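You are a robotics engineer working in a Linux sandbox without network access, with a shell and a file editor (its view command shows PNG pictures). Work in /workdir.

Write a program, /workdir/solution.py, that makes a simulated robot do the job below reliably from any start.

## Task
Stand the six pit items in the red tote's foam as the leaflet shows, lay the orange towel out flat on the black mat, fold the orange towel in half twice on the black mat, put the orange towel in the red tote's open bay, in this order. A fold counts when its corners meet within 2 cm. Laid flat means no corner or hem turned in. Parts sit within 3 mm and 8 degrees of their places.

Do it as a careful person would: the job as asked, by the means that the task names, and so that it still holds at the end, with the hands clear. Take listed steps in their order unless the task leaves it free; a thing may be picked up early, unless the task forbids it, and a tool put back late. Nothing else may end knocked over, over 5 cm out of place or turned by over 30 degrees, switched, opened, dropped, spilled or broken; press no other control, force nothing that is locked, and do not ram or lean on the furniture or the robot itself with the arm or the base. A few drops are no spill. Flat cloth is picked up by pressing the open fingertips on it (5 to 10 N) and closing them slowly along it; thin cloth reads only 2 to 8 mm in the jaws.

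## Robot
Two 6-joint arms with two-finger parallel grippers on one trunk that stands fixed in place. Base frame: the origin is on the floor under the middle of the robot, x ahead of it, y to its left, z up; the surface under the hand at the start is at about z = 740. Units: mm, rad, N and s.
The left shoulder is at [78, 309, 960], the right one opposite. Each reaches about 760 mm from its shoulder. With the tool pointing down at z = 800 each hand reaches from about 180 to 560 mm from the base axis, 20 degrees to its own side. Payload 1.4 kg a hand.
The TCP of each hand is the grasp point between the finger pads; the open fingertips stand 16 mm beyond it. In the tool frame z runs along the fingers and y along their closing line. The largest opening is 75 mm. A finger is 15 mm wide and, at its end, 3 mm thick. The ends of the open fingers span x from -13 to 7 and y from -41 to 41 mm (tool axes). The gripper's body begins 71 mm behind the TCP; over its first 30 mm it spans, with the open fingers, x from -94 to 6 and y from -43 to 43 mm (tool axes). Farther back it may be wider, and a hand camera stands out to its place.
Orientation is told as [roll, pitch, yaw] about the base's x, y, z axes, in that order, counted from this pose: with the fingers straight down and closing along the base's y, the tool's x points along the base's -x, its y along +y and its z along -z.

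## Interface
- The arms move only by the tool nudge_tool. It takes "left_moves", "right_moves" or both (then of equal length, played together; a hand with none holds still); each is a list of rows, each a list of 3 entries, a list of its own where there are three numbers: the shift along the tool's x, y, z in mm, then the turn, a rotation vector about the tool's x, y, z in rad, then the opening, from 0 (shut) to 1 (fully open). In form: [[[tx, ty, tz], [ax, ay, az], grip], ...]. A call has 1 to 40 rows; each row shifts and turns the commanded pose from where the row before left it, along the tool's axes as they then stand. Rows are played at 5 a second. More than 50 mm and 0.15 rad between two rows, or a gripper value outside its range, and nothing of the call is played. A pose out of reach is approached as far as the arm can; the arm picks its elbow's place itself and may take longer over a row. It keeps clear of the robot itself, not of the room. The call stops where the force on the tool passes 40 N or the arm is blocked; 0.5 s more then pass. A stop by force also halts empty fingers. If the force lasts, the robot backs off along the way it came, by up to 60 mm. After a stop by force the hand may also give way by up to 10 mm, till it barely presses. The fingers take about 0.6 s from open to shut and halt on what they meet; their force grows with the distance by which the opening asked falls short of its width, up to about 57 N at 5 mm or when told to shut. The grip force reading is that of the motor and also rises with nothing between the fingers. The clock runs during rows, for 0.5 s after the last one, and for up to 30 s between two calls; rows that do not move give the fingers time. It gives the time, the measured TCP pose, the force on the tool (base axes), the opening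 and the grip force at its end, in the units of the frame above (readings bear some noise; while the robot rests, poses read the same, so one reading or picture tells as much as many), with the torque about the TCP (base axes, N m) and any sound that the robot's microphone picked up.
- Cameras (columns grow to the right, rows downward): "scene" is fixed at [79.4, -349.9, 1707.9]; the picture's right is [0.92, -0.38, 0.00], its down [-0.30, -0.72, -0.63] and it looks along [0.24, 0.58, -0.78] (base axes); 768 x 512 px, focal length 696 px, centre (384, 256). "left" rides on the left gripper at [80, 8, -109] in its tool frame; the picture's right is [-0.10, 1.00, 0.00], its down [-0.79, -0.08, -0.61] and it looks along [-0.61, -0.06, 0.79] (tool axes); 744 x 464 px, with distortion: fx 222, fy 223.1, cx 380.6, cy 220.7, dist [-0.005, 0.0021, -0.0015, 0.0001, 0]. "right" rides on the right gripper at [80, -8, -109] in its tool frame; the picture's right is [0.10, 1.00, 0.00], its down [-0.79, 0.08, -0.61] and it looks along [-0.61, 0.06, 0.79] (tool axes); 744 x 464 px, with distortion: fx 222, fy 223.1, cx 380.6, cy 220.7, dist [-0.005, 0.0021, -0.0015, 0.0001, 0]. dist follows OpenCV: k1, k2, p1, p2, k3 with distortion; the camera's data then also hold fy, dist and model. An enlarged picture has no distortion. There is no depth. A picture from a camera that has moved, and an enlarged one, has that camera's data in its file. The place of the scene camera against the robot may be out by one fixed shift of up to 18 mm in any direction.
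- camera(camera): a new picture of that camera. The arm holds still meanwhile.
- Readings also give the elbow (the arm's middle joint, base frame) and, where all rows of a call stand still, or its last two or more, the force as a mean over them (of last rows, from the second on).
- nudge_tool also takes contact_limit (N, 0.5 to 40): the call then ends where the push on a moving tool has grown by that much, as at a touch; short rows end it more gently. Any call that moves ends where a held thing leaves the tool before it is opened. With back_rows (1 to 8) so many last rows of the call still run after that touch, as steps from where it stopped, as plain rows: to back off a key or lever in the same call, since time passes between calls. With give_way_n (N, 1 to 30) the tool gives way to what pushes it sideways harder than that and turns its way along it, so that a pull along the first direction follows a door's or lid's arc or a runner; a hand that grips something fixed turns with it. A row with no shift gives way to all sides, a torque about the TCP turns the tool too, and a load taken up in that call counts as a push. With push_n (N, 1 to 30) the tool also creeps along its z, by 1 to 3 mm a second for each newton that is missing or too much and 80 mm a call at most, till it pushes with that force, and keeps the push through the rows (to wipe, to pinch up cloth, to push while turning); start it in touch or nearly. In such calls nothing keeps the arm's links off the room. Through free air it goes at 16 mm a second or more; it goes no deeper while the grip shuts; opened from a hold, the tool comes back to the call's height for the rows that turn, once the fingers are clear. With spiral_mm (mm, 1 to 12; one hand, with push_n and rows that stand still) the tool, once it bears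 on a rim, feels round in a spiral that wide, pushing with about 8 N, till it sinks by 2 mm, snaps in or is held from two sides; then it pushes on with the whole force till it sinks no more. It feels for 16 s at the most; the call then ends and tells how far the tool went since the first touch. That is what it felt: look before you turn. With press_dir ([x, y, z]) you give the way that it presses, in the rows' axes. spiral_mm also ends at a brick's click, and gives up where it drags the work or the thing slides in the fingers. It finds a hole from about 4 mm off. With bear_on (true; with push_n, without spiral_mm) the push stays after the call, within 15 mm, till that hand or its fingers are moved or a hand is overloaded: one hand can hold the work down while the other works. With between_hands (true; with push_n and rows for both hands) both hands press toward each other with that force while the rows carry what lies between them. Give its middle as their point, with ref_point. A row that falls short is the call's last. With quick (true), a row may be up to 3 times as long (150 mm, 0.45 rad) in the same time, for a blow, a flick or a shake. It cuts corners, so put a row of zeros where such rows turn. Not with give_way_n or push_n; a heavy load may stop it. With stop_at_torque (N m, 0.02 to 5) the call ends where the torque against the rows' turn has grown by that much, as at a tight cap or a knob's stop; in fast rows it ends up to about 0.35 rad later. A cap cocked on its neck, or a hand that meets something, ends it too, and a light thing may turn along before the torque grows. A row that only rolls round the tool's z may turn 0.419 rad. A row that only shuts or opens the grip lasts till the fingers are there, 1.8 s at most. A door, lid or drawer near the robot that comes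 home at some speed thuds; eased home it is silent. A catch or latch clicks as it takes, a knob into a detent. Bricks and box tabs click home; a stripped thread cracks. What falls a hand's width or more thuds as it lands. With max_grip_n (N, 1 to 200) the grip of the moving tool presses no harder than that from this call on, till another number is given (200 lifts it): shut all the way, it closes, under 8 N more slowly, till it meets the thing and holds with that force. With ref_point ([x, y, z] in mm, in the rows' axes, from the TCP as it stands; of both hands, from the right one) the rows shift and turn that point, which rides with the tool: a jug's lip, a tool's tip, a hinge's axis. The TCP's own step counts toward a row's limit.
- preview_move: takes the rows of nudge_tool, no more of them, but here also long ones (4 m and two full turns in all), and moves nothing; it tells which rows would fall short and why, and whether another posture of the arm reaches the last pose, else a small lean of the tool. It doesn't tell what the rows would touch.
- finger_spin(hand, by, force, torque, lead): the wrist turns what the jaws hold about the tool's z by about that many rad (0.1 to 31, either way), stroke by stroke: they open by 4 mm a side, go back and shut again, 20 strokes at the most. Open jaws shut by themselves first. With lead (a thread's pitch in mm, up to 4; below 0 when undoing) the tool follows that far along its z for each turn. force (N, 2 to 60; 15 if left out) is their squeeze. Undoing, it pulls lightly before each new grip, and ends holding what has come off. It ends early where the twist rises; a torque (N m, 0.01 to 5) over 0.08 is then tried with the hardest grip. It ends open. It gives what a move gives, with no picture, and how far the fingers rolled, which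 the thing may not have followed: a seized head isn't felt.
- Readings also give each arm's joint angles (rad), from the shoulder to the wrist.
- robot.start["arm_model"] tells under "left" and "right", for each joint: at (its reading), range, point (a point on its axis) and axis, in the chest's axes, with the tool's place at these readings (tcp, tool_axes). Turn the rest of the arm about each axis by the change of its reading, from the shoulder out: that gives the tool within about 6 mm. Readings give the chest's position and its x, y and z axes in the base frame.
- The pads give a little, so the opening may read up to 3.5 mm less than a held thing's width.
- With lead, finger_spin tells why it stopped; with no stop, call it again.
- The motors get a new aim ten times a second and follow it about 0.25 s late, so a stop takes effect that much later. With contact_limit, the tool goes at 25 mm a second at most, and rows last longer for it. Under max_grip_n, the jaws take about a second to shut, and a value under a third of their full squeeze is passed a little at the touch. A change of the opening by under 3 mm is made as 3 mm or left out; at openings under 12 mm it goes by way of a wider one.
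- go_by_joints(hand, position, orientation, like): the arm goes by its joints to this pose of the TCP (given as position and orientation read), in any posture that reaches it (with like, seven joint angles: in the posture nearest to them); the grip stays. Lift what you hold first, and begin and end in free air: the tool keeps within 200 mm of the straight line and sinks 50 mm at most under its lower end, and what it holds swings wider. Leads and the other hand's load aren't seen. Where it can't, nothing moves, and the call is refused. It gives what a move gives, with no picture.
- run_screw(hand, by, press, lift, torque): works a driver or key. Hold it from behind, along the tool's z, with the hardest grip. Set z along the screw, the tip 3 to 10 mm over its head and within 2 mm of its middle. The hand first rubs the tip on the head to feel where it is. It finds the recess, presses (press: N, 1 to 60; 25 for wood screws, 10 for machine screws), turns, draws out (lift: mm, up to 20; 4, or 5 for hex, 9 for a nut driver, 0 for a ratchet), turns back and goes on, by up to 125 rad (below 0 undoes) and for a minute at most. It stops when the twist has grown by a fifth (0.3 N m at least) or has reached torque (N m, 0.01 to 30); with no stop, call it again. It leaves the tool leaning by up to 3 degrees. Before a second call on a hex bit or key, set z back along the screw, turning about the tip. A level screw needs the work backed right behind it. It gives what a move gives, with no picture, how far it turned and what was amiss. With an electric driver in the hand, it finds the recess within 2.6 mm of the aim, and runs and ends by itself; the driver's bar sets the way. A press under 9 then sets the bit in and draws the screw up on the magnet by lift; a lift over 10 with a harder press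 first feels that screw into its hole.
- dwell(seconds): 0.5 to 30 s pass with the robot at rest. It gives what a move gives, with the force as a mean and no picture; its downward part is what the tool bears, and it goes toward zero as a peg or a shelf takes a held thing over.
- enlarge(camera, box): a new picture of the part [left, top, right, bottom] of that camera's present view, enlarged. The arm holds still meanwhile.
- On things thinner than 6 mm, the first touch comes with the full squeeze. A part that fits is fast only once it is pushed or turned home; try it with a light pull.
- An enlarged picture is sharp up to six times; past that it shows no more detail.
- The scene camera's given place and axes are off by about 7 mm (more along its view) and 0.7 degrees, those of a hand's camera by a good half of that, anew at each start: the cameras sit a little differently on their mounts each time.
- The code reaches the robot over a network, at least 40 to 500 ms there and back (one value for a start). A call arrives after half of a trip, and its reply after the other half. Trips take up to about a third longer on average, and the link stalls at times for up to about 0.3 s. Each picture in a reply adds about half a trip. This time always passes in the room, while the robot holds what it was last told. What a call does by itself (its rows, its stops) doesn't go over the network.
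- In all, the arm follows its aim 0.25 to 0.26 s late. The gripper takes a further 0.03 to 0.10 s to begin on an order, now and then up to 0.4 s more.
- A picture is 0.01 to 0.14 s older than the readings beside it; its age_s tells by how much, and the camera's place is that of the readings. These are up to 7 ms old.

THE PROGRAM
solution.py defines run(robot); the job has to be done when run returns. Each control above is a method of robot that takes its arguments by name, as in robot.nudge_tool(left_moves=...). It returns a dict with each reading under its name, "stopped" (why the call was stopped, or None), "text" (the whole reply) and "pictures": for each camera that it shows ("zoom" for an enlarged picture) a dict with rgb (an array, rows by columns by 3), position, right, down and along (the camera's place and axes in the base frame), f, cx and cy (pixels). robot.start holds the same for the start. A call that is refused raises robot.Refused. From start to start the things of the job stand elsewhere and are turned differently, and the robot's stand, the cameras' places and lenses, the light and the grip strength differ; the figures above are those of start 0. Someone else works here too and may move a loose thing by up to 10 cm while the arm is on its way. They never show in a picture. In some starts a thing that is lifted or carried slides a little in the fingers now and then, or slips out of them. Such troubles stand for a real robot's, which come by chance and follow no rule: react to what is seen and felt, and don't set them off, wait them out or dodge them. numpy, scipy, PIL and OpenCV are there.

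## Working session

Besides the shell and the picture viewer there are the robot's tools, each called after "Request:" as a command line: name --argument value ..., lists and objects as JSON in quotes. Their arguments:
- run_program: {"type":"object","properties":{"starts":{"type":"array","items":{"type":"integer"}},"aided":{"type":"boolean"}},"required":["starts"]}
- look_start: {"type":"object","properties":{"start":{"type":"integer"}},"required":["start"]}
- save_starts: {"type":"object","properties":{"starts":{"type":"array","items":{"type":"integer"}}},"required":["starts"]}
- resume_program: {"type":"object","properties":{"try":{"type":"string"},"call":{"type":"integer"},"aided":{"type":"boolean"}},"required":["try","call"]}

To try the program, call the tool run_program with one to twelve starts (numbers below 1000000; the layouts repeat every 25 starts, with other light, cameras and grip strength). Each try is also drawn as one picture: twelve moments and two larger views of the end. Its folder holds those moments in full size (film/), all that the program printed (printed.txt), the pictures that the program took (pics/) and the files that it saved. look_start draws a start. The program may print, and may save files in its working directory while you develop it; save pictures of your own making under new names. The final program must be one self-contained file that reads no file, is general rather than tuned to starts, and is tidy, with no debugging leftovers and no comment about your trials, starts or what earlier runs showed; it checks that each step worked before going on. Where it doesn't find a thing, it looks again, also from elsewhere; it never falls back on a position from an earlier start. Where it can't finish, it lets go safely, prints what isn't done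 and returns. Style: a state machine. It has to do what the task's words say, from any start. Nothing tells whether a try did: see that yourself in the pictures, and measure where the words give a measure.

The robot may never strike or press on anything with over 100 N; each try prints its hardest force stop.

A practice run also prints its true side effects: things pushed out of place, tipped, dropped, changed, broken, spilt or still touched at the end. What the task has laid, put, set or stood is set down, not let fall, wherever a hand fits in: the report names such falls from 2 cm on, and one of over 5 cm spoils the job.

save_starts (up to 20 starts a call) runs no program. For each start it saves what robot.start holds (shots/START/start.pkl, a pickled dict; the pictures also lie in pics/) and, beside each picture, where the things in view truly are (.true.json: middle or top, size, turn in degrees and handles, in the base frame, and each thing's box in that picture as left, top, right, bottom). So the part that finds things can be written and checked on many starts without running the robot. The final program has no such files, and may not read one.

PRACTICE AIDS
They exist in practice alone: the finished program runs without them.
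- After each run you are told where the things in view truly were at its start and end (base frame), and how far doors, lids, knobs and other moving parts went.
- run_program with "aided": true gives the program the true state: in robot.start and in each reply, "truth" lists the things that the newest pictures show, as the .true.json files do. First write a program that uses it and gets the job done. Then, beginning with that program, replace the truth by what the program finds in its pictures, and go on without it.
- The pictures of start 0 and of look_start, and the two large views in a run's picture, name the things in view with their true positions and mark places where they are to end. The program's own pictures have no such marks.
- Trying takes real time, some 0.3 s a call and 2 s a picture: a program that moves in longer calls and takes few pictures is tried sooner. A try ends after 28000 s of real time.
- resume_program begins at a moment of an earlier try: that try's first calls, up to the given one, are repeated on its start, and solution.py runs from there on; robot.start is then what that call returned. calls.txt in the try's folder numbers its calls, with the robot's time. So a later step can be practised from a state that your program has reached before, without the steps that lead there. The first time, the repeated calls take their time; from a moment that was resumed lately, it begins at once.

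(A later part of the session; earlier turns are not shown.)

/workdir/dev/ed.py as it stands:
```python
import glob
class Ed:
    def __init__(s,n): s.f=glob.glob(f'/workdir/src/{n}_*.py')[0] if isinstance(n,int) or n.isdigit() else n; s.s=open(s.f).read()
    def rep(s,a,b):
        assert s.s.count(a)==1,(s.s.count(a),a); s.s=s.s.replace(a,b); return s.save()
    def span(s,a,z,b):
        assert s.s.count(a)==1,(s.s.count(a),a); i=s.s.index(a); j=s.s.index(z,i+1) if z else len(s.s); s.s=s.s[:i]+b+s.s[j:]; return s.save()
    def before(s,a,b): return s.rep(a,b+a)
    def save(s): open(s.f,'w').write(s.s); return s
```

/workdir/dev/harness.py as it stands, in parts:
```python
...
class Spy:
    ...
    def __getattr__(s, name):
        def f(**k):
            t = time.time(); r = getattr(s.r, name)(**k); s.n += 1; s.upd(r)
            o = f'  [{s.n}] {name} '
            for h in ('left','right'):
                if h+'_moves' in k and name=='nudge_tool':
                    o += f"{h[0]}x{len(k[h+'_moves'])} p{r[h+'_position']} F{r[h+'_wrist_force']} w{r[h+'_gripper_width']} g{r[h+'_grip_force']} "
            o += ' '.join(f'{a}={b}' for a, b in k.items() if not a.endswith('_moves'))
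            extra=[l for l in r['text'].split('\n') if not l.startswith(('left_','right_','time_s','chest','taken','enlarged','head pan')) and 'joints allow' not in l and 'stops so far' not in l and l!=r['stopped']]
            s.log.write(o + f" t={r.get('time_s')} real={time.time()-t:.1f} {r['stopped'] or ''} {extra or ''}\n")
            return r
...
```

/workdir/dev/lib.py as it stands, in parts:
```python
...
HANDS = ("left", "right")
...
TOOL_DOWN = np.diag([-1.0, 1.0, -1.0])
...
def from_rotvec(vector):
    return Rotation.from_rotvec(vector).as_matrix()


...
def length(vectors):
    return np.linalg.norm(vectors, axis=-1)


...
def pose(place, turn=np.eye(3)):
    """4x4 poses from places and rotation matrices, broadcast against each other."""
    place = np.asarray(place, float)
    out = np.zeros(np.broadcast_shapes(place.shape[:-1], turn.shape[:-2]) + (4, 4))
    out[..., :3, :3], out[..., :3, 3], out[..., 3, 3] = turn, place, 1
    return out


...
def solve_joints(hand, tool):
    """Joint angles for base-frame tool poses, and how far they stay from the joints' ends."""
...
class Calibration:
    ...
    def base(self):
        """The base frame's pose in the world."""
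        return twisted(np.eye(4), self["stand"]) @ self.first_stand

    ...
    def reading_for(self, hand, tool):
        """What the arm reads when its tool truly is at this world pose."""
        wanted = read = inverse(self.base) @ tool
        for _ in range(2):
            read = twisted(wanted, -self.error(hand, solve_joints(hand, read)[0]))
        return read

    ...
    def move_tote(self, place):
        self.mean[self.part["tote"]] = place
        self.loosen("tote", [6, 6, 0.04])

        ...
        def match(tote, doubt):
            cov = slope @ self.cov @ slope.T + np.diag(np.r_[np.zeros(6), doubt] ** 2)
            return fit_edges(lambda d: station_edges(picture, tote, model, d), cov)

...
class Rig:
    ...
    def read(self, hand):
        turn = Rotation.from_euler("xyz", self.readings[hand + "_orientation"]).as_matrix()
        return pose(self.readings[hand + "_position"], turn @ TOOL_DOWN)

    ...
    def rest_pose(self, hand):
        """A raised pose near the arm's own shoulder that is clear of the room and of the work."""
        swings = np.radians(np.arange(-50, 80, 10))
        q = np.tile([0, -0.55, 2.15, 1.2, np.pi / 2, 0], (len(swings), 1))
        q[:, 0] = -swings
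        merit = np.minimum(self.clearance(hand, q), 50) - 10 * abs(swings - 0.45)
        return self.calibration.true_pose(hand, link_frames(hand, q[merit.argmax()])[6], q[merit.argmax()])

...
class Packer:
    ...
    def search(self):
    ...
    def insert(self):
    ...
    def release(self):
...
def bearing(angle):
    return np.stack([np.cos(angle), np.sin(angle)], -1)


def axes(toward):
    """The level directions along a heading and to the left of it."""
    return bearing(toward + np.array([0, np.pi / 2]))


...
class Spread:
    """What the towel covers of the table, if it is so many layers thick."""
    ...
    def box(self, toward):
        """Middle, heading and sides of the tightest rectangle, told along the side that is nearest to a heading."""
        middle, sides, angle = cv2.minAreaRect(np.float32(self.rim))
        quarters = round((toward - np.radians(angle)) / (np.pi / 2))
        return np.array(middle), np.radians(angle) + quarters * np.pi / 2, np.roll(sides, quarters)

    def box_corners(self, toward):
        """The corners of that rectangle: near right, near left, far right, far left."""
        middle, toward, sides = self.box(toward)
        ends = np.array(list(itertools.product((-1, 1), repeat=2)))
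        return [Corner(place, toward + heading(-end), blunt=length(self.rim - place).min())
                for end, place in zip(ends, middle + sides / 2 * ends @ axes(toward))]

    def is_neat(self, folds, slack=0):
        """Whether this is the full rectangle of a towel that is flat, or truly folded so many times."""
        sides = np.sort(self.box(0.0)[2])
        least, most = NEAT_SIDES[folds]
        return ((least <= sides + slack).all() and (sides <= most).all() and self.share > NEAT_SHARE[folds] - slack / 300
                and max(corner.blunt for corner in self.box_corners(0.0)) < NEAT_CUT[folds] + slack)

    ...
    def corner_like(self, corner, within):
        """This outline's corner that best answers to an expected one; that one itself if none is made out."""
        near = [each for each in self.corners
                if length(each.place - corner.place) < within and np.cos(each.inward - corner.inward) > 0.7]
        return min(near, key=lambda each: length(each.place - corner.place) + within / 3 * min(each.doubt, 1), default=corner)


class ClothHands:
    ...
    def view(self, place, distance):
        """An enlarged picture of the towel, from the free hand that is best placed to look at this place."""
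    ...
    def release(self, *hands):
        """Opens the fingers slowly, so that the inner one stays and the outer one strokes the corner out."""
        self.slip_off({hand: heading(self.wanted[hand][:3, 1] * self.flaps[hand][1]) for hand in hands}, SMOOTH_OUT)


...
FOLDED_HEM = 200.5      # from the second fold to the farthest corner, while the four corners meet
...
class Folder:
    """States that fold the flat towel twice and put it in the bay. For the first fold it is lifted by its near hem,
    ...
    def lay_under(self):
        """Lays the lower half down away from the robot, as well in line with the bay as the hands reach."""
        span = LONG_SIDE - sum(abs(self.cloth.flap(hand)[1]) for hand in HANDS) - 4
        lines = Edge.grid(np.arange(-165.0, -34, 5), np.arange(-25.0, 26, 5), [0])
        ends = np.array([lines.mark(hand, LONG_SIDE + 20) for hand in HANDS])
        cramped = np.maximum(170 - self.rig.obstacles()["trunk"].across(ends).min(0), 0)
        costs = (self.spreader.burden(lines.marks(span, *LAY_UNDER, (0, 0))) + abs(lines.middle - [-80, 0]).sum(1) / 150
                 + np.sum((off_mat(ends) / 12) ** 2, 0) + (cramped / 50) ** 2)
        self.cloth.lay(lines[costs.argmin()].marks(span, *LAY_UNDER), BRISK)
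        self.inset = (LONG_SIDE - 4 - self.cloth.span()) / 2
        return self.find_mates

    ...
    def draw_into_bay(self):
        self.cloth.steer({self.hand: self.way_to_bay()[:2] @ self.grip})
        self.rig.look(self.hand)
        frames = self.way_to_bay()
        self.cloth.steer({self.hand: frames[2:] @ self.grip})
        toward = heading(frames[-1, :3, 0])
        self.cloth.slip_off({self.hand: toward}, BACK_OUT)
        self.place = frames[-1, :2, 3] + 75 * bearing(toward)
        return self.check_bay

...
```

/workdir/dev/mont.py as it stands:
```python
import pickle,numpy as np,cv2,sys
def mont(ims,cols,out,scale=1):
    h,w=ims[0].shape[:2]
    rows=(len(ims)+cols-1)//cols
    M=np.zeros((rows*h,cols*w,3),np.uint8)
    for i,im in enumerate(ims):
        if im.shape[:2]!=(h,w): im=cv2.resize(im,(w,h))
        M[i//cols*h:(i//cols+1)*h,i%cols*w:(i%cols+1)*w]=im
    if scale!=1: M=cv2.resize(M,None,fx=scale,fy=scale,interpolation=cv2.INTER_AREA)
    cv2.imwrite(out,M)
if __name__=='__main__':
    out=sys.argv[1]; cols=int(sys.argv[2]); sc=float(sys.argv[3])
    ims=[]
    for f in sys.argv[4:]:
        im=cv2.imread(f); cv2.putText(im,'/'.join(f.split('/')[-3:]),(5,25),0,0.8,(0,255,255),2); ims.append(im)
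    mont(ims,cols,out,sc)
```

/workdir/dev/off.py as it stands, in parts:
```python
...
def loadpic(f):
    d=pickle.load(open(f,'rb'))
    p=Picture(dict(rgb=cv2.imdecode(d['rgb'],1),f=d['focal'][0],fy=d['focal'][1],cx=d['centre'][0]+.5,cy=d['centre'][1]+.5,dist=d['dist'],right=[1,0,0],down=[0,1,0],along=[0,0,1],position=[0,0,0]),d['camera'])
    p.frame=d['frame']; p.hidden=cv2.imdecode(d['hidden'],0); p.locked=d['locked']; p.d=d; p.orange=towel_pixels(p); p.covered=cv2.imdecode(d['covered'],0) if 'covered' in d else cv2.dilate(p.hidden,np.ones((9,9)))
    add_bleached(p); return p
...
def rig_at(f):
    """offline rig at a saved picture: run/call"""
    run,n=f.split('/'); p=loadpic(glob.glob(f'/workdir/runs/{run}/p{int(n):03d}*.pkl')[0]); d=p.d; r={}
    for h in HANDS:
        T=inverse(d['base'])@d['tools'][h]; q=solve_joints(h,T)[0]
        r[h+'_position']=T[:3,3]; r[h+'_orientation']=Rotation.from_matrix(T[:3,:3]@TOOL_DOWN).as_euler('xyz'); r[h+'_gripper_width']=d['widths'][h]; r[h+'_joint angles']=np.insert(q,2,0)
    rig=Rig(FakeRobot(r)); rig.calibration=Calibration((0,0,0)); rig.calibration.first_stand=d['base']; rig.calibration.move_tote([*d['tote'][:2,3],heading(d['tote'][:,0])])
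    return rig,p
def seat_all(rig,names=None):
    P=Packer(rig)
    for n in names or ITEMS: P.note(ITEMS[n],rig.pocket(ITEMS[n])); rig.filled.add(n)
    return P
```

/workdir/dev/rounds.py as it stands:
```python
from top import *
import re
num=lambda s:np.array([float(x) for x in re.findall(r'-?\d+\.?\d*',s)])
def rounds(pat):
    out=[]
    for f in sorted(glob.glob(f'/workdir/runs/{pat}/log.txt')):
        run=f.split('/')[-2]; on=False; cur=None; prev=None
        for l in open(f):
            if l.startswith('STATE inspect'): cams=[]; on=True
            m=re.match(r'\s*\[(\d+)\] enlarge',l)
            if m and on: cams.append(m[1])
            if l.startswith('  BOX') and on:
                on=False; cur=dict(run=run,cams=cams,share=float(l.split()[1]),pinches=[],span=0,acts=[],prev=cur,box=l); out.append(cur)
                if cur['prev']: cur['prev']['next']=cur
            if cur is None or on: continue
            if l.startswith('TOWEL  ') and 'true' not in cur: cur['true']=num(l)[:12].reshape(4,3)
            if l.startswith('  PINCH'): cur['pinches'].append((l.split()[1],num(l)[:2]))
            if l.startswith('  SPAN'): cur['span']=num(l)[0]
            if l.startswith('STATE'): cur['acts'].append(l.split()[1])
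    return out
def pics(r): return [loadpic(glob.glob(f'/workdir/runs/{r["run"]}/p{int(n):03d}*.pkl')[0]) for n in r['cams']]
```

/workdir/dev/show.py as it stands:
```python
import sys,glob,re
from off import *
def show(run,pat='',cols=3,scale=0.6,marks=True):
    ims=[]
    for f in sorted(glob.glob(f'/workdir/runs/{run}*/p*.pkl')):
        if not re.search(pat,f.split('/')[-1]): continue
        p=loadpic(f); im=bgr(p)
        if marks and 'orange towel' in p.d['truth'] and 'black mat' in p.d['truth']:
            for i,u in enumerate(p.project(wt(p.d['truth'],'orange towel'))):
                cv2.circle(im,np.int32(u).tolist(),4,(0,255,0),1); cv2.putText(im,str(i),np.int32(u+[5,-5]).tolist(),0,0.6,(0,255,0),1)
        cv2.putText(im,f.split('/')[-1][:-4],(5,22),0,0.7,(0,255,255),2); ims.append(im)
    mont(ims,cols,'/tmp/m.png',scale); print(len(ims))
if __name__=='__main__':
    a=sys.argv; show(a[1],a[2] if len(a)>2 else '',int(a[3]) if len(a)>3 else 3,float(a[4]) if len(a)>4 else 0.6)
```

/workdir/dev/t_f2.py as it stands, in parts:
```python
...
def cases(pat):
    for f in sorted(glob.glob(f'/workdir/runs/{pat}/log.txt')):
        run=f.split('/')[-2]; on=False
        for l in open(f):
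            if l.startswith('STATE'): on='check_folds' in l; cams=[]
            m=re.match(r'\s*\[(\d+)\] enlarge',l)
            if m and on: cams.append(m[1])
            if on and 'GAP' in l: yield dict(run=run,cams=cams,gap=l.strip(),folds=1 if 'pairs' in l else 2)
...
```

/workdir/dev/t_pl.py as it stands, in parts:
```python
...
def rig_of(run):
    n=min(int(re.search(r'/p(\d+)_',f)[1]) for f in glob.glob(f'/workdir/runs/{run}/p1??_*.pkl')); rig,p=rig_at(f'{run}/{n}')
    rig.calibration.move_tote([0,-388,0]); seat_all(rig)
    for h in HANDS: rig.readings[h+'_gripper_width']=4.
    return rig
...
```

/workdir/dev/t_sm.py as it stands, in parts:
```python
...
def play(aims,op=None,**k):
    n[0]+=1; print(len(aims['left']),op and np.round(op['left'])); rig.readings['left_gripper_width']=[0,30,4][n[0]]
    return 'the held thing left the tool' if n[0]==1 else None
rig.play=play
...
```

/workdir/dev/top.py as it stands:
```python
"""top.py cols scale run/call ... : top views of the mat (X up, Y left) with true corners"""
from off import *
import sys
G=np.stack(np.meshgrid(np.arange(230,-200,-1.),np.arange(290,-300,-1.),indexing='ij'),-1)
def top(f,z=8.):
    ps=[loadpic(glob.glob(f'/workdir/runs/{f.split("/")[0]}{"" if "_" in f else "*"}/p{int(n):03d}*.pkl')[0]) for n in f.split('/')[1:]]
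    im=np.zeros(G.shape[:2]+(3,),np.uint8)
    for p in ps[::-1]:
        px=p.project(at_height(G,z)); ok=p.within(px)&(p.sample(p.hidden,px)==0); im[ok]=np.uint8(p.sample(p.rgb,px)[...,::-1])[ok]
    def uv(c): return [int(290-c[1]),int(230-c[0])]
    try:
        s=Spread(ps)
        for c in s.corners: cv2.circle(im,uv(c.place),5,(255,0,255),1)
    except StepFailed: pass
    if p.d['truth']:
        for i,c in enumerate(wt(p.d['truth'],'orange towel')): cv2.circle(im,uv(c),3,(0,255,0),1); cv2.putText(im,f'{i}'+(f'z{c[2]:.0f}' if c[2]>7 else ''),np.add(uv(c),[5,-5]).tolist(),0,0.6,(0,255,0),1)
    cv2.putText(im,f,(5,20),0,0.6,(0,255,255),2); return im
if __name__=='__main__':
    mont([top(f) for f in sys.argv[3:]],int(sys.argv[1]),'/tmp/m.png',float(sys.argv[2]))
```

```bash
cd /workdir/dev; cat t_f2.py; cat pk.py; cat seq.py; ./T 088_start156 | sed -n '/STATE take_end/,/STATE recover/p' | head -40; ./T 088_start163 | sed -n '/STATE take_end/,/STATE recover/p' | head -40; grep -n -B12 -A3 "arm was blocked" ../runs/088_start159/log.txt | cut -c1-260 | head -50
```

```text
from rounds import *
def cases(pat):
    for f in sorted(glob.glob(f'/workdir/runs/{pat}/log.txt')):
        run=f.split('/')[-2]; on=False
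        for l in open(f):
            if l.startswith('STATE'): on='check_folds' in l; cams=[]
            m=re.match(r'\s*\[(\d+)\] enlarge',l)
            if m and on: cams.append(m[1])
            if on and 'GAP' in l: yield dict(run=run,cams=cams,gap=l.strip(),folds=1 if 'pairs' in l else 2)
if __name__=='__main__':
  ims=[]
  for r in [c for p in sys.argv[1:] for c in cases(p)]:
    if r['folds']!=2: continue
    try: ps=pics(r); s=Spread(ps,4)
    except Exception as e: continue
    mid,to,sides=s.box(np.pi/2); bc=s.box_corners(to); cs=[s.corner_like(c,25) for c in bc]
    T=wt(ps[-1].d['truth'],'orange towel'); g=max(length(a[:2]-b[:2]) for a in T for b in T)
    print(r['run'],r['cams'],'gap %.0f'%g,'sides',sides.round(),'hem side %.0f'%length(cs[1].place-cs[3].place),'fold side %.0f'%length(cs[0].place-cs[2].place),'open end %.0f'%length(cs[2].place-cs[3].place),'ridge %.0f'%length(cs[0].place-cs[1].place),[int(c.blunt) for c in bc],s.is_neat(2),((T[:,:2]-bc[3].place)@axes(to).T)[T[:,2].argsort()].round().astype(int).tolist())
    G2=np.stack(np.meshgrid(np.arange(100,-100,-.5),np.arange(130,-130,-.5),indexing='ij'),-1)@axes(to-np.pi/2)+mid
    p=ps[0]; px=p.project(at_height(G2,15.)); im=np.ascontiguousarray(np.uint8(p.sample(p.rgb,px))[...,::-1]); cv2.putText(im,f"{r['run']} gap {g:.0f}",(5,25),0,0.8,(255,255,255),2); ims.append(im)
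  mont(ims[-24:],6,'/tmp/m.png',0.58)
import sys
from show import *
# pk.py run:call ... : first picture at/after call
ims=[]
for a in sys.argv[3:]:
    run,n=a.split(':'); 
    for n in n.split(','):
        g=[f for f in sorted(glob.glob(f'/workdir/runs/{run}*/p*.pkl'),key=lambda f:int(re.search(r'/p(\d+)_',f)[1])) if int(re.search(r'/p(\d+)_',f)[1])>=int(n)]
        p=loadpic(g[0]); im=bgr(p)
        if 'orange towel' in p.d['truth'] and 'black mat' in p.d['truth']:
            for i,u in enumerate(p.project(wt(p.d['truth'],'orange towel'))):
                cv2.circle(im,np.int32(u).tolist(),4,(0,255,0),1)
        s=min(744/im.shape[1],464/im.shape[0]); im=cv2.resize(im,None,fx=s,fy=s); o=np.zeros((464,744,3),np.uint8); o[:im.shape[0],:im.shape[1]]=im[:464,:744]
        cv2.putText(o,run[-7:]+' '+g[0].split('/')[-1][:-4],(5,22),0,0.7,(0,255,255),2); ims.append(o)
mont(ims,int(sys.argv[1]),'/tmp/m.png',float(sys.argv[2]))
"""seq.py cols scale run... : top view at every survey, with the pinches that followed"""
from top import *
import re
ims=[]
for run in sys.argv[3:]:
    run,_,sl=run.partition(':'); L=open(glob.glob(f'/workdir/runs/{run}/log.txt')[0]).read().split('\n'); cams=[]; mine=[]; on=False; y=0
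    for l in L:
        if l.startswith(('STATE inspect','STATE check_')): cams=[]; on=True
        m=re.match(r'\s*\[(\d+)\] camera camera=(left|right)',l)
        if m and on: cams.append(m[1])
        if l.startswith('  BOX') and cams: mine.append(top('/'.join([run]+cams))); on=False; y=45; cv2.putText(mine[-1],l.split()[1],(5,y),0,0.8,(255,255,255),2)
        m=re.match(r'\s*PINCH (\w+) \[\s*(\S+)\s+(\S+)\s*\] closing (\S+)',l)
        if m and mine:
            c=np.array([float(m[2]),float(m[3])]); d=26*bearing(np.radians(float(m[4])))
            cv2.line(mine[-1],*[[int(290-p[1]),int(230-p[0])] for p in (c-d,c+d)],(255,255,0) if m[1]=='left' else (0,0,255),3)
        if mine and not on and l.startswith(('STATE','  SPAN','Setb')): y+=24; cv2.putText(mine[-1],l.split()[1] if l[:4]!='Setb' else l[9:50],(5,y),0,0.7,(255,255,255),2)
    ims+=eval(f'mine[{sl.replace("-",":") or ":"}]')
mont(ims,int(sys.argv[1]),'/tmp/m.png',float(sys.argv[2]))
STATE take_end call 501 real 1333
 corner [ -92 -187] true-seen [3,19,9] [1,0,3]
 corner [-81 213] true-seen [3,-2,8] [-3,-4,3]
 PINCH left [ -47 -166] closing 90.0 lean 35.0 width 6.0 tips [ -55 -163 23] true [-46,-1,54] [-38,-22,24]
STATE carry_over call 510 real 1358
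 UNSEEN corner [-81 199] true-seen [0,-2,7] [-7,-5,3]
 corner [-88 198] true-seen [17,-75,97] [7,-1,7] [0,-4,3]
 corner [-87 195] true-seen [6,-47,69] [6,2,7] [-1,-1,3] [17,-78,55]
STATE check_folds call 521 real 1403
 BOX 0.25 [-17 98] [202 148] (-92,1 9.2) (-77,202 6.5T) (59,193 0.8) (48,1 3.2)
TOWEL [[-77,202,21],[-81,199,6],[-88,194,3],[-81,194,24]] 0.27
 GAP survey 13 [[7,5,3],[11,8,18],[7,0,21]] at [-88 194 3]
 corner [-92 1] true-seen
 corner [-77 202] true-seen [0,0,21] [-4,-3,6] [-11,-8,3] [-4,-8,24]
 NEAT 2 True cut [4,9,12,6]
Setback: the corners of the fold do not meet.
STATE recover call 527 real 1412
STATE take_end call 592 real 1805
 UNSEEN corner [-144 -191] true-seen [4,16,11] [1,0,5]
 corner [-140 207] true-seen [-2,0,7] [-12,-7,3]
 PINCH left [-100 -169] closing 92.0 lean 29.0 width 11.1 tips [-107 -167 18] true [-45,-14,37] [-40,-25,13]
STATE carry_over call 599 real 1823
 corner [-153 191] true-seen [8,5,7] [0,1,3]
 corner [-153 193] true-seen [15,-95,89] [8,3,7] [0,-1,3] [17,-109,80]
 corner [-153 191] true-seen [15,-66,65] [8,5,7] [0,1,3] [17,-79,55]
STATE check_folds call 610 real 1865
 BOX 0.25 [-74 99] [204 158] (-149,-4 10.0) (-134,201 5.9T) (5,194 2.2) (-12,10 3.3)
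TOWEL [[-141,200,26],[-144,197,8],[-153,192,3],[-148,190,25]] 0.27
 GAP survey 14 [[9,5,5],[5,-2,22],[12,8,23]] at [-153 192 3]
 corner [-149 -4] true-seen
 corner [-134 201] true-seen [-7,-1,26] [-10,-4,8] [-19,-9,3] [-14,-11,25]
 NEAT 2 False cut [4,13,25,7]
Setback: the corners of the fold do not meet.
STATE recover call 613 real 1870
1325-  [425] nudge_tool lx28 p[643.9, 171.7, 763.0] F[-2.1, 0.1, 0.5] w10.8 g51.4 max_grip_n=200 t=660.8 real=18.1  ['left hand out of reach, approached as far as the arm can: row 27 (row 27: the arm is stretched; short by 12.0 mm and 0.0 rad)']
1326-  PINCH left [-51. 172.] closing 120.0 lean 24.0 width 10.8 tips [-47. 167.   2.] true [-50, -2, 13] [-45, -80, 12]
1327-  [426] go_by_joints hand=left position=[633.6502397530265, 173.81808374893086, 785.5252690068812] like=[0.199, 1.2742, 0.0, 0.6, 0.8248, 1.497, -0.045] orientation=[-0.05242883305326869, -0.44543147378478243, -0.24873364555838096] t=661.9 real=2.8  
1328-  [427] nudge_tool lx16 p[597.8, 244.2, 1201.9] F[2.4, -0.3, -0.7] w10.1 g48.2 quick=False t=667.1 real=13.7  
1329-  [428] dwell seconds=1.0 t=668.7 real=3.1  
1330-  [429] nudge_tool lx6 p[528.3, -20.0, 954.4] F[-2.9, 1.9, -2.2] w9.9 g47.0 quick=True t=670.8 real=6.4  
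1331-  [430] nudge_tool lx12 p[496.1, -162.5, 792.1] F[-1.2, 2.7, -0.3] w9.7 g46.3 quick=False t=674.0 real=8.9  
1332-  LAY l [-130.  192.  470.] [  85. -180.   25.] at [  86. -174.   30.]
1333-  [431] nudge_tool lx8 p[469.5, -181.2, 796.9] F[-3.8, 4.8, -3.2] w47.8 g0.0  t=676.3 real=4.3  
1334-  [432] nudge_tool lx4 p[473.2, -183.1, 868.1] F[-2.2, 2.4, -2.8] w47.8 g0.0 quick=False t=677.9 real=2.6  
1335-STATE inspect   call 432 real 1031
1336-  [433] go_by_joints hand=left position=[464.44532106691275, -172.05541002573756, 898.4235291154602] like=[0.857, 1.0896, 0.0, 0.6, 0.7704, 1.552, 0.005] orientation=[-0.022851521629622562, -0.6814885410627507, -0.8505630961241359] t=679.4 real=1.0  
1337:  [434] nudge_tool lx8 p[492.9, 12.0, 1014.6] F[-0.2, -0.6, -0.3] w0.0 g40.3 quick=False t=682.2 real=1.5 stopped in row 8 (left hand): the arm was blocked; the commanded pose is now the measured one 
1338:Setback: the left arm fell short (stopped in row 8 (left hand): the arm was blocked; the commanded pose is now the measured one).
1339-STATE recover   call 434 real 1035
1340-  [435] nudge_tool lx3 p[492.8, 12.2, 1013.6] F[2.1, -1.1, 1.0] w49.9 g0.0  t=684.1 real=1.4  
1341-  [436] go_by_joints hand=left position=[473.1372380423231, 24.911506099814563, 1037.1742081882119] like=[0.574, 0.7388000000000001, 0.0, 0.6, 1.3142, 1.532, 0.005] orientation=[-0.041451460125008444, -0.4883920873546881, -0.5683423068653065] t=685.4 real
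```

```bash
cd /workdir/dev; python3 t_f2.py '07*' '08*' 2>&1 | cut -c1-200 | tail -32
```

```text
074_start26 ['400', '403'] gap 18 sides [206. 144.] hem side 201 fold side 178 open end 143 ridge 135 [21, 7, 8, 8] True [[-12, 0], [-16, 2], [-5, -2], [-23, -3]]
075_start51 ['596', '599'] gap 113 sides [179. 182.] hem side 179 fold side 180 open end 183 ridge 182 [26, 61, 0, 34] False [[4, -71], [-5, -61], [-92, -11], [-69, -7]]
075_start62 ['468'] gap 14 sides [196. 134.] hem side 196 fold side 188 open end 133 ridge 136 [11, 1, 3, 3] True [[0, -3], [-6, 3], [-14, -2], [-4, 0]]
075_start64 ['468', '471'] gap 12 sides [195. 143.] hem side 191 fold side 177 open end 144 ridge 137 [16, 1, 6, 4] True [[-2, 0], [-2, 1], [-5, 0], [-13, -4]]
075_start72 ['456', '459', '462'] gap 108 sides [168. 182.] hem side 159 fold side 137 open end 180 ridge 164 [25, 28, 17, 9] False [[5, -57], [-10, -49], [-95, -16], [-69, -2]]
079_start53 ['84', '87', '90'] gap 128 sides [239. 174.] hem side 239 fold side 241 open end 173 ridge 174 [45, 36, 2, 38] False [[-3, -43], [-121, -2], [-10, -35], [-4, -54]]
080_start53 ['85', '88'] gap 16 sides [193. 140.] hem side 189 fold side 184 open end 136 ridge 134 [10, 5, 3, 6] True [[-2, -8], [-3, -6], [-16, -1], [-6, -5]]
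081_start76 ['450', '453'] gap 25 sides [208. 144.] hem side 208 fold side 179 open end 140 ridge 141 [18, 2, 11, 4] True [[-17, -2], [-26, 0], [-1, -3], [-19, -5]]
081_start85 ['363', '367'] gap 30 sides [205. 136.] hem side 202 fold side 198 open end 117 ridge 139 [6, 1, 6, 17] True [[-23, -2], [-27, -14], [-4, -9], [-35, -12]]
081_start93 ['838', '841'] gap 25 sides [200. 139.] hem side 197 fold side 186 open end 137 ridge 140 [9, 1, 7, 5] True [[-10, -1], [-28, 1], [-3, -2], [-20, -2]]
081_start96 ['608', '611'] gap 33 sides [208. 143.] hem side 208 fold side 185 open end 134 ridge 139 [13, 1, 12, 5] True [[-13, -13], [-32, -7], [1, -5], [-25, 0]]
082_start93 ['92', '95'] gap 18 sides [195. 139.] hem side 194 fold side 182 open end 140 ridge 134 [10, 6, 3, 2] True [[-1, -11], [-8, -5], [-2, 0], [-16, -1]]
084_start100 ['540', '543'] gap 8 sides [198. 140.] hem side 195 fold side 191 open end 136 ridge 136 [9, 3, 2, 5] True [[-9, 1], [-3, -4], [-3, -4], [-4, -2]]
084_start102 ['630'] gap 11 sides [201. 140.] hem side 198 fold side 187 open end 140 ridge 135 [10, 4, 6, 6] True [[-9, 0], [-4, 1], [0, -6], [-9, -6]]
084_start112 ['391', '394'] gap 22 sides [202. 143.] hem side 204 fold side 167 open end 141 ridge 143 [16, 2, 13, 7] True [[-2, -1], [1, -8], [-16, -5], [-20, -4]]
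084_start113 ['592', '595'] gap 11 sides [201. 147.] hem side 197 fold side 193 open end 144 ridge 136 [16, 5, 0, 8] True [[-11, 0], [-6, -1], [-1, -5], [-8, -4]]
084_start113 ['612', '615'] gap 11 sides [202. 145.] hem side 198 fold side 196 open end 145 ridge 132 [17, 5, 0, 8] True [[-11, 0], [-6, -1], [-1, -5], [-8, -5]]
084_start114 ['457'] gap 9 sides [200. 141.] hem side 195 fold side 188 open end 142 ridge 136 [11, 3, 5, 6] True [[-9, -5], [-6, -2], [-2, -3], [-10, 0]]
084_start121 ['660', '663'] gap 23 sides [205. 143.] hem side 204 fold side 183 open end 133 ridge 139 [12, 1, 14, 7] True [[-13, -1], [-23, -2], [0, -7], [-17, 0]]
087_start126 ['459', '462'] gap 9 sides [195. 140.] hem side 195 fold side 184 open end 136 ridge 142 [4, 2, 7, 4] True [[-8, -4], [-5, -5], [0, -4], [-9, -4]]
087_start138 ['687'] gap 13 sides [190. 153.] hem side 190 fold side 185 open end 137 ridge 156 [7, 2, 13, 3] True [[1, -3], [8, -8], [1, -3], [-3, -2]]
087_start143 ['623', '626'] gap 18 sides [193. 144.] hem side 192 fold side 171 open end 142 ridge 141 [5, 1, 13, 2] True [[2, -2], [1, -5], [-3, -8], [-15, -7]]
087_start145 ['602', '605', '608'] gap 22 sides [199. 150.] hem side 201 fold side 199 open end 144 ridge 139 [14, 2, 1, 7] True [[-10, 1], [-7, 0], [5, -14], [-5, -8]]
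088_start156 ['524', '527'] gap 13 sides [202. 148.] hem side 202 fold side 192 open end 136 ridge 140 [12, 4, 6, 9] True [[-8, 0], [-3, -6], [0, -10], [-7, -6]]
088_start163 ['613'] gap 14 sides [204. 158.] hem side 205 fold side 185 open end 139 ridge 138 [25, 4, 7, 13] False [[-9, 0], [-4, -9], [-11, -5], [-1, -12]]
```

View /tmp/m.png

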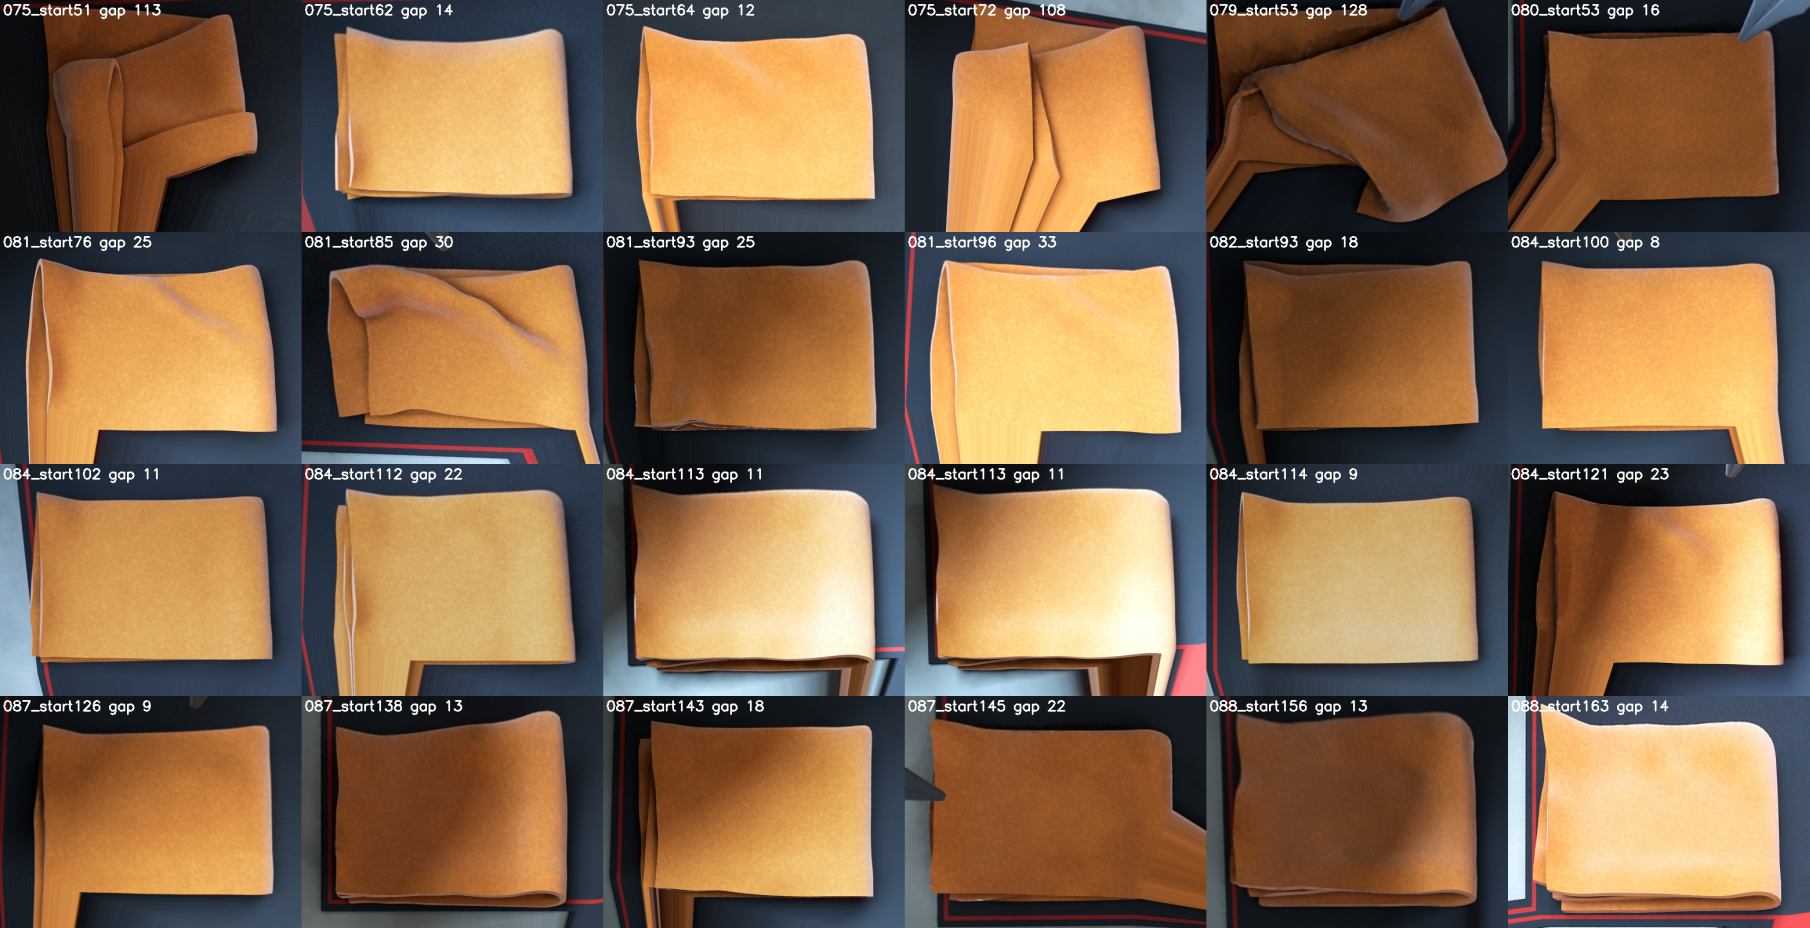

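```bash
cd /workdir/dev; cat > t_.py <<'E'
from t_f2 import *
for r in [c for p in ('07*','08*') for c in cases(p)]:
    if r['folds']!=2: continue
    try: ps=pics(r); s=Spread(ps,4)
    except Exception as e: continue
    mid,to,sides=s.box(np.pi/2); bc=s.box_corners(to); cs=[s.corner_like(c,25) for c in bc]
    T=wt(ps[-1].d['truth'],'orange towel'); g=max(length(a[:2]-b[:2]) for a in T for b in T)
    if g>50: continue
    sl=[(axes(to)@(p.frame[:2,3]-mid)/p.frame[2,3]).round(2).tolist() for p in ps]
    al=(T[:,:2]-cs[1].place)@bearing(to)
    print(r['run'],'gap %.0f'%g,'hem %.0f'%length(cs[1].place-cs[3].place),'true along',al[T[:,2].argsort()].round(),'mean %.0f'%al.mean(),sl)
E
python3 t_.py | cut -c1-200
```

```text
074_start26 gap 18 hem 201 true along [195. 190. 202. 184.] mean 192 [[0.05, 0.32], [0.38, 0.53]]
075_start62 gap 14 hem 196 true along [197. 191. 183. 193.] mean 191 [[0.04, 0.49]]
075_start64 gap 12 hem 191 true along [194. 194. 191. 183.] mean 190 [[-0.01, 0.32], [0.29, 0.47]]
080_start53 gap 16 hem 189 true along [191. 190. 177. 187.] mean 186 [[0.01, 0.04], [0.33, 0.28]]
081_start76 gap 25 hem 208 true along [192. 183. 208. 190.] mean 193 [[0.0, 0.17], [0.3, 0.32]]
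081_start85 gap 30 hem 202 true along [182. 178. 200. 170.] mean 183 [[-0.09, 0.08], [-1.79, 0.43]]
081_start93 gap 25 hem 197 true along [190. 172. 197. 180.] mean 185 [[0.03, 0.33], [0.39, 0.34]]
081_start96 gap 33 hem 208 true along [195. 176. 209. 183.] mean 191 [[-0.04, 0.14], [0.18, 0.29]]
082_start93 gap 18 hem 194 true along [195. 188. 194. 180.] mean 189 [[0.03, 0.32], [0.38, 0.39]]
084_start100 gap 8 hem 195 true along [189. 195. 195. 194.] mean 193 [[-0.07, 0.17], [-0.34, 0.31]]
084_start102 gap 11 hem 198 true along [192. 197. 201. 192.] mean 196 [[-0.01, 0.18]]
084_start112 gap 22 hem 204 true along [200. 203. 185. 181.] mean 192 [[0.02, 0.3], [0.21, 0.27]]
084_start113 gap 11 hem 197 true along [190. 196. 200. 194.] mean 195 [[-0.18, 0.64], [-0.49, 0.82]]
084_start113 gap 11 hem 198 true along [192. 197. 202. 195.] mean 197 [[-0.16, 0.6], [-0.38, 0.82]]
084_start114 gap 9 hem 195 true along [192. 195. 199. 191.] mean 194 [[-0.01, 0.2]]
084_start121 gap 23 hem 204 true along [193. 183. 205. 189.] mean 192 [[0.03, 0.18], [0.29, 0.29]]
087_start126 gap 9 hem 195 true along [187. 190. 195. 186.] mean 190 [[0.05, 0.17], [0.37, 0.32]]
087_start138 gap 13 hem 190 true along [191. 198. 191. 187.] mean 192 [[-0.16, 0.7]]
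087_start143 gap 18 hem 192 true along [196. 195. 191. 179.] mean 190 [[0.02, 0.32], [0.29, 0.32]]
087_start145 gap 22 hem 201 true along [190. 193. 205. 195.] mean 196 [[-0.46, 0.22], [-0.56, 0.22], [-0.32, 0.26]]
088_start156 gap 13 hem 202 true along [193. 198. 201. 194.] mean 197 [[-0.4, 0.85], [-0.63, 0.82]]
088_start163 gap 14 hem 205 true along [196. 200. 193. 204.] mean 198 [[-0.24, 0.95]]
```

```bash
cd /workdir/dev; python3 seq.py 6 0.5 088_start156:0-6 088_start159 088_start163:0-9; ./T 088_start159 | grep -A8 "STATE lay_out" | grep "LAY\|steered\|TOWEL" | head -20;  ./T 088_start156 | grep -A8 "STATE lay_out" | grep "LAY\|steered\|TOWEL" | head -20
```

```text
 LAY l [150 136 265] [-145 136 22] at [-144 136 22] r [ 150 -196 265] [-145 -196 22] at [-144 -188 22]
TOWEL [[-153,-216,3],[-185,151,7],[37,179,3],[83,-214,3]] 0.88
 LAY l [150 125 265] [-145 125 22] at [-145 123 17] r [ 150 -185 265] [-145 -185 22] at [-143 -176 23]
TOWEL [[-156,-216,4],[-180,161,1],[81,183,3],[109,-214,3]] 0.95
 LAY l [150 130 265] [-145 130 22] at [-144 128 16] r [ 150 -190 265] [-145 -190 22] at [-142 -179 23]
TOWEL [[-153,-212,4],[-157,167,3],[74,175,3],[78,-220,3]] 0.89
 LAY l [150 134 265] [-145 134 22] at [-145 132 20] r [ 150 -194 265] [-145 -194 22] at [-148 -185 33]
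TOWEL [[-161,-221,3],[-206,151,6],[54,187,9],[113,-205,3]] 0.98
 LAY l [150 126 265] [-145 126 22] at [-144 127 21] r [ 150 -186 265] [-145 -186 22] at [-149 -177 34]
TOWEL [[-161,-215,3],[-170,164,6],[93,177,8],[106,-221,3]] 0.97
```

View /tmp/m.png

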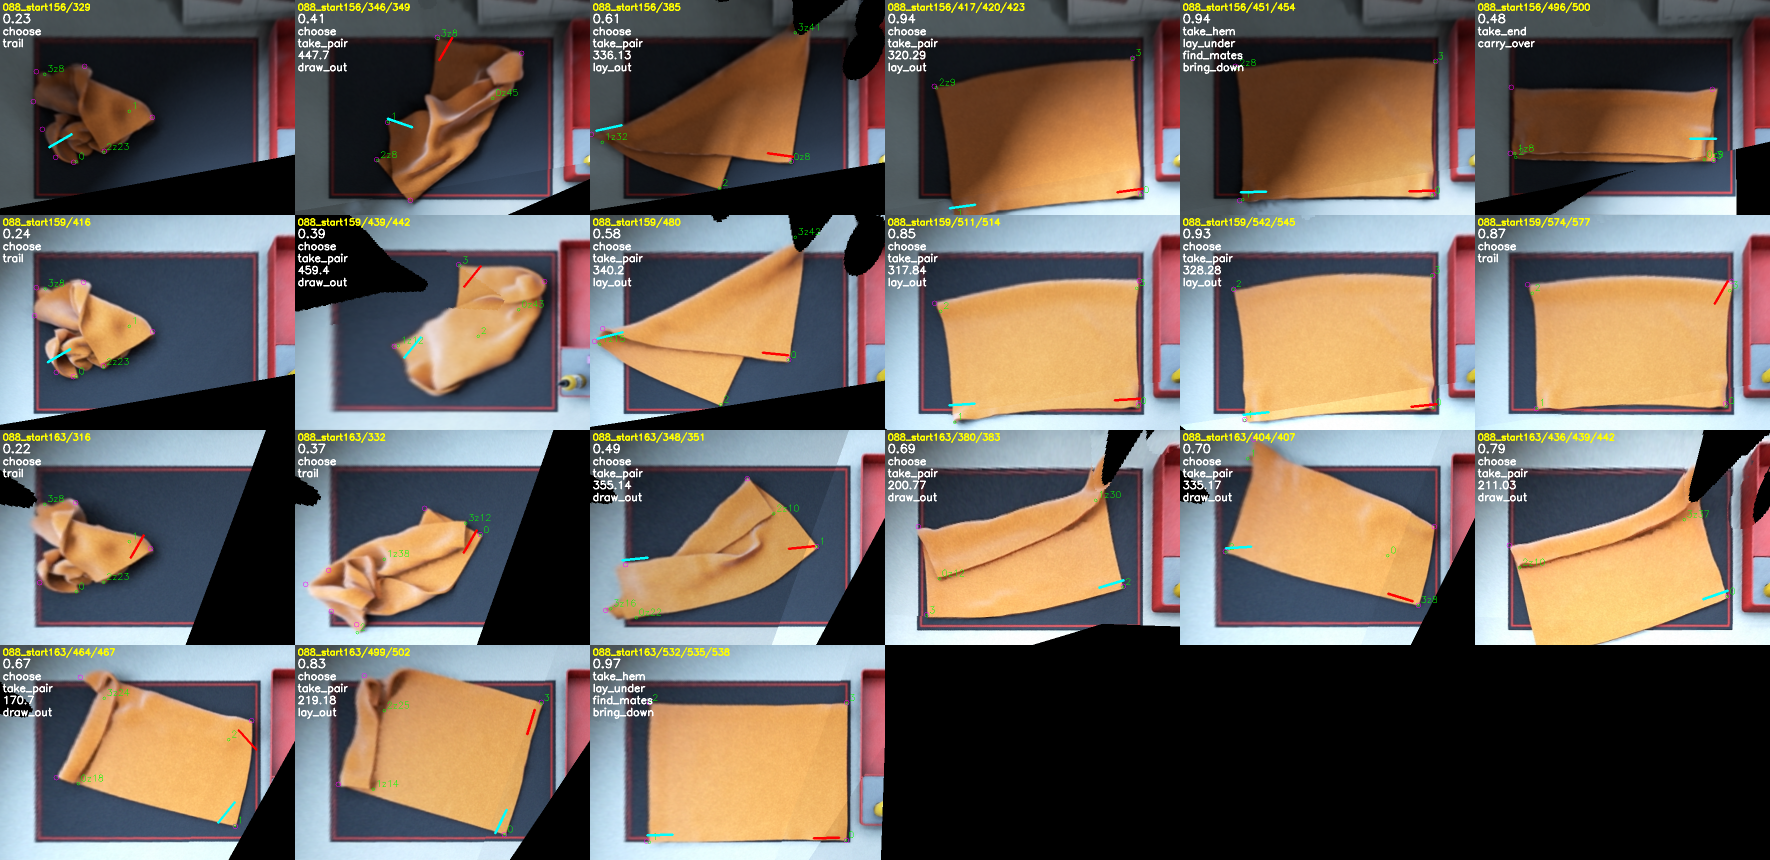

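```bash
cd /workdir/dev; cat > e_.py <<'E'
from ed import Ed
e=Ed(50)
e.rep("        cloth.release(*set(ways) - set(keepers))\n","        if len(keepers) < len(ways):\n            cloth.release(*set(ways) - set(keepers))\n")
Ed(45).rep("(155, 208)","(162, 210)")
e=Ed(55)
e.rep("FOLDED_HEM = 200.5 ","FOLDED_HEM = 200.0 ")
e.rep('''        """A fold whose corners do not meet has a larger outline than it should."""''','''        """A fold whose corners do not meet has a larger outline than it should, even for a slanted view."""''')
e.rep("        if not self.spread.is_neat(self.folds) or self.folds == 2 and length(left.place - right.place) > FOLDED_HEM:\n",
"""        slant = min(length(picture.frame[:2, 3] - self.place) / picture.frame[2, 3] for picture in self.spread.pictures)
        hem = length(left.place - right.place) - 6 * min(slant, 1) ** 2
        if not self.spread.is_neat(self.folds) or self.folds == 2 and hem > FOLDED_HEM:
""")
E
python3 e_.py; python3 build.py
cat > mock.py <<'E'
"""mock.py run steps : plays the Folder on a kinematic robot with recorded pictures"""
from off import *
import re,collections,traceback
class Refused(Exception): pass
class Mock:
    Refused=Refused
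    def __init__(s,rig): s.rig=rig; s.T={h:rig.read(h) for h in HANDS}; s.w={h:0. for h in HANDS}; s.has={h:False for h in HANDS}; s.rng=np.random.default_rng(int(sys.argv[3]))
    def reply(s,stopped=None):
        r=dict(stopped=stopped,text='')
        for h in HANDS:
            q=solve_joints(h,s.T[h])[0]; r[h+'_position']=s.T[h][:3,3]; r[h+'_orientation']=Rotation.from_matrix(s.T[h][:3,:3]@TOOL_DOWN).as_euler('xyz'); r[h+'_gripper_width']=s.w[h]; r[h+'_joint angles']=np.insert(q,2,0); r[h+'_wrist_force']=[0,0,0]
        return r
    def nudge_tool(s,quick=False,**k):
        for h in HANDS:
            for t,a,g in k.get(h+'_moves',()):
                assert length(np.array(t))<=50*(1+2*quick)+1e-6 and length(np.array(a))<=.15*(1+2*quick)+1e-6 and 0<=g<=1,(t,a,g)
                s.T[h]=s.T[h]@pose(t,from_rotvec(np.array(a))); w=g*75
                if w>7: s.has[h]=False
                elif s.w[h]>7 and (s.rig.calibration.base@s.T[h])[2,3]<40 and s.rng.random()<.9: s.has[h]=s.rng.choice([4.,4.,4.,6.,6.,6.9])
                s.w[h]=max(w,s.has[h])
            if s.has[h] and s.rng.random()<.015: s.has[h]=False; s.w[h]=0.; return s.reply('the held thing left the tool')
        return s.reply()
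    def dwell(s,**k): return s.reply()
    def go_by_joints(s,hand,position,orientation,like):
        s.T[hand]=pose(position,Rotation.from_euler('xyz',orientation).as_matrix()@TOOL_DOWN); return s.reply()
run=sys.argv[1]; pools=collections.defaultdict(list); cam=None
for r in glob.glob('/workdir/runs/08[478]*/log.txt'):
    for l in open(r):
        m=re.match(r'\s*\[(\d+)\] enlarge',l)
        if l.startswith('STATE'): cam=None; st=l.split()[1]
        if m and cam is None: cam=m[1]
        if l.startswith('  BOX') and cam:
            sh=float(l.split()[1]); pools[st if st!='check_folds' else 2 if sh>.35 else 4].append(glob.glob(r[:-7]+f'p{int(cam):03d}_*')[0])
rig,p=rig_at(run+'/'+str(min(int(re.search(r'/p(\d+)_',f)[1]) for f in glob.glob(f'/workdir/runs/{run}/p1??_*.pkl'))))
rig.calibration.move_tote([0,-388,0]); seat_all(rig); rig.robot=M=Mock(rig)
for h in HANDS: M.T[h]=rig.calibration.reading_for(h,rig.rest_pose(h)); rig.aim[h]=M.T[h]
rig.readings.update(M.reply()); F=Folder(rig); cur=[None]
rig.look=lambda *a,**k:cur[0]
state=F.begin; out=[]
for i in range(int(sys.argv[2])):
    n=state.__name__; out.append(n)
    if n in('inspect','check_folds','check_bay'): cur[0]=loadpic(M.rng.choice(pools[F.layers if n=='check_folds' else n]))
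    if n=='find_mates': cur[0]=loadpic(M.rng.choice(pools[2]))
    try: state=state()
    except StepFailed as e: out.append(f'<{str(e)[:40]}>'); state=F.recover
    except Exception: print(traceback.format_exc()[-900:]); state=F.recover
    if state is None: F.folds=0; F.done=False; state=F.begin
print(run,dict(collections.Counter(out)))
E
(timeout 400 python3 mock.py 087_start126 130 1 2>&1 | tail -40 | cut -c1-900) & (timeout 400 python3 mock.py 087_start129 130 2 2>&1 | tail -40 | cut -c1-900); wait
grep -A4 "STATE lay_out" ../runs/088_start159/log.txt | cut -c1-330 | head -12
```

```text
087_start129 {'begin': 1, 'inspect': 37, 'choose': 35, 'take_pair': 20, 'draw_out': 16, 'trail': 15, '<the left arm fell short (the held thing >': 4, 'recover': 6, '<the right hand does not hold the towel>': 2, '<the right arm fell short (the held thing>': 1}
087_start126 {'begin': 1, 'inspect': 35, 'choose': 34, 'take_pair': 20, 'draw_out': 18, 'trail': 17, '<the left arm fell short (the held thing >': 5, 'recover': 5}
STATE lay_out   call 502 real 1239
  [503] nudge_tool lx13 p[747.0, 20.2, 1018.8] F[-6.2, 1.6, -0.8] w3.7 g57.4 rx13 p[532.4, -217.7, 1029.8] F[-0.4, 1.0, 0.4] w3.7 g57.1 quick=False t=807.5 real=6.7  
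  [504] dwell seconds=1.0 t=809.2 real=2.4  
  [505] nudge_tool lx4 p[655.7, 111.4, 881.5] F[7.5, -2.0, 0.4] w3.7 g57.3 rx4 p[443.3, -123.3, 886.1] F[4.6, 2.7, -0.7] w3.7 g57.2 quick=True t=810.9 real=2.9  
  [506] nudge_tool lx10 p[547.2, 218.5, 776.7] F[2.8, -1.8, -2.5] w3.7 g57.4 rx10 p[327.3, -12.8, 779.7] F[0.6, 1.0, 1.1] w3.7 g57.6 quick=False t=813.8 real=4.9  
--
STATE lay_out   call 533 real 1339
  [534] nudge_tool lx14 p[739.4, 16.4, 1021.4] F[-6.6, 2.9, -0.3] w3.9 g41.1 rx14 p[538.3, -208.4, 1023.6] F[0.5, 1.3, 0.7] w4.1 g57.1 quick=False t=873.2 real=9.0  
  [535] dwell seconds=1.0 t=874.9 real=3.1  
  [536] nudge_tool lx4 p[652.4, 97.4, 896.4] F[-10.4, 2.2, -1.5] w3.9 g40.7 rx4 p[448.0, -111.7, 881.1] F[1.3, 1.0, -0.8] w4.1 g57.4 quick=True t=876.6 real=3.8  
  [537] nudge_tool lx10 p[543.4, 208.7, 775.4] F[4.8, -1.8, -1.1] w3.9 g41.5 rx10 p[336.1, -5.1, 780.8] F[-0.1, 0.2, 1.8] w4.1 g57.4 quick=False t=879.5 real=6.1  
--
```

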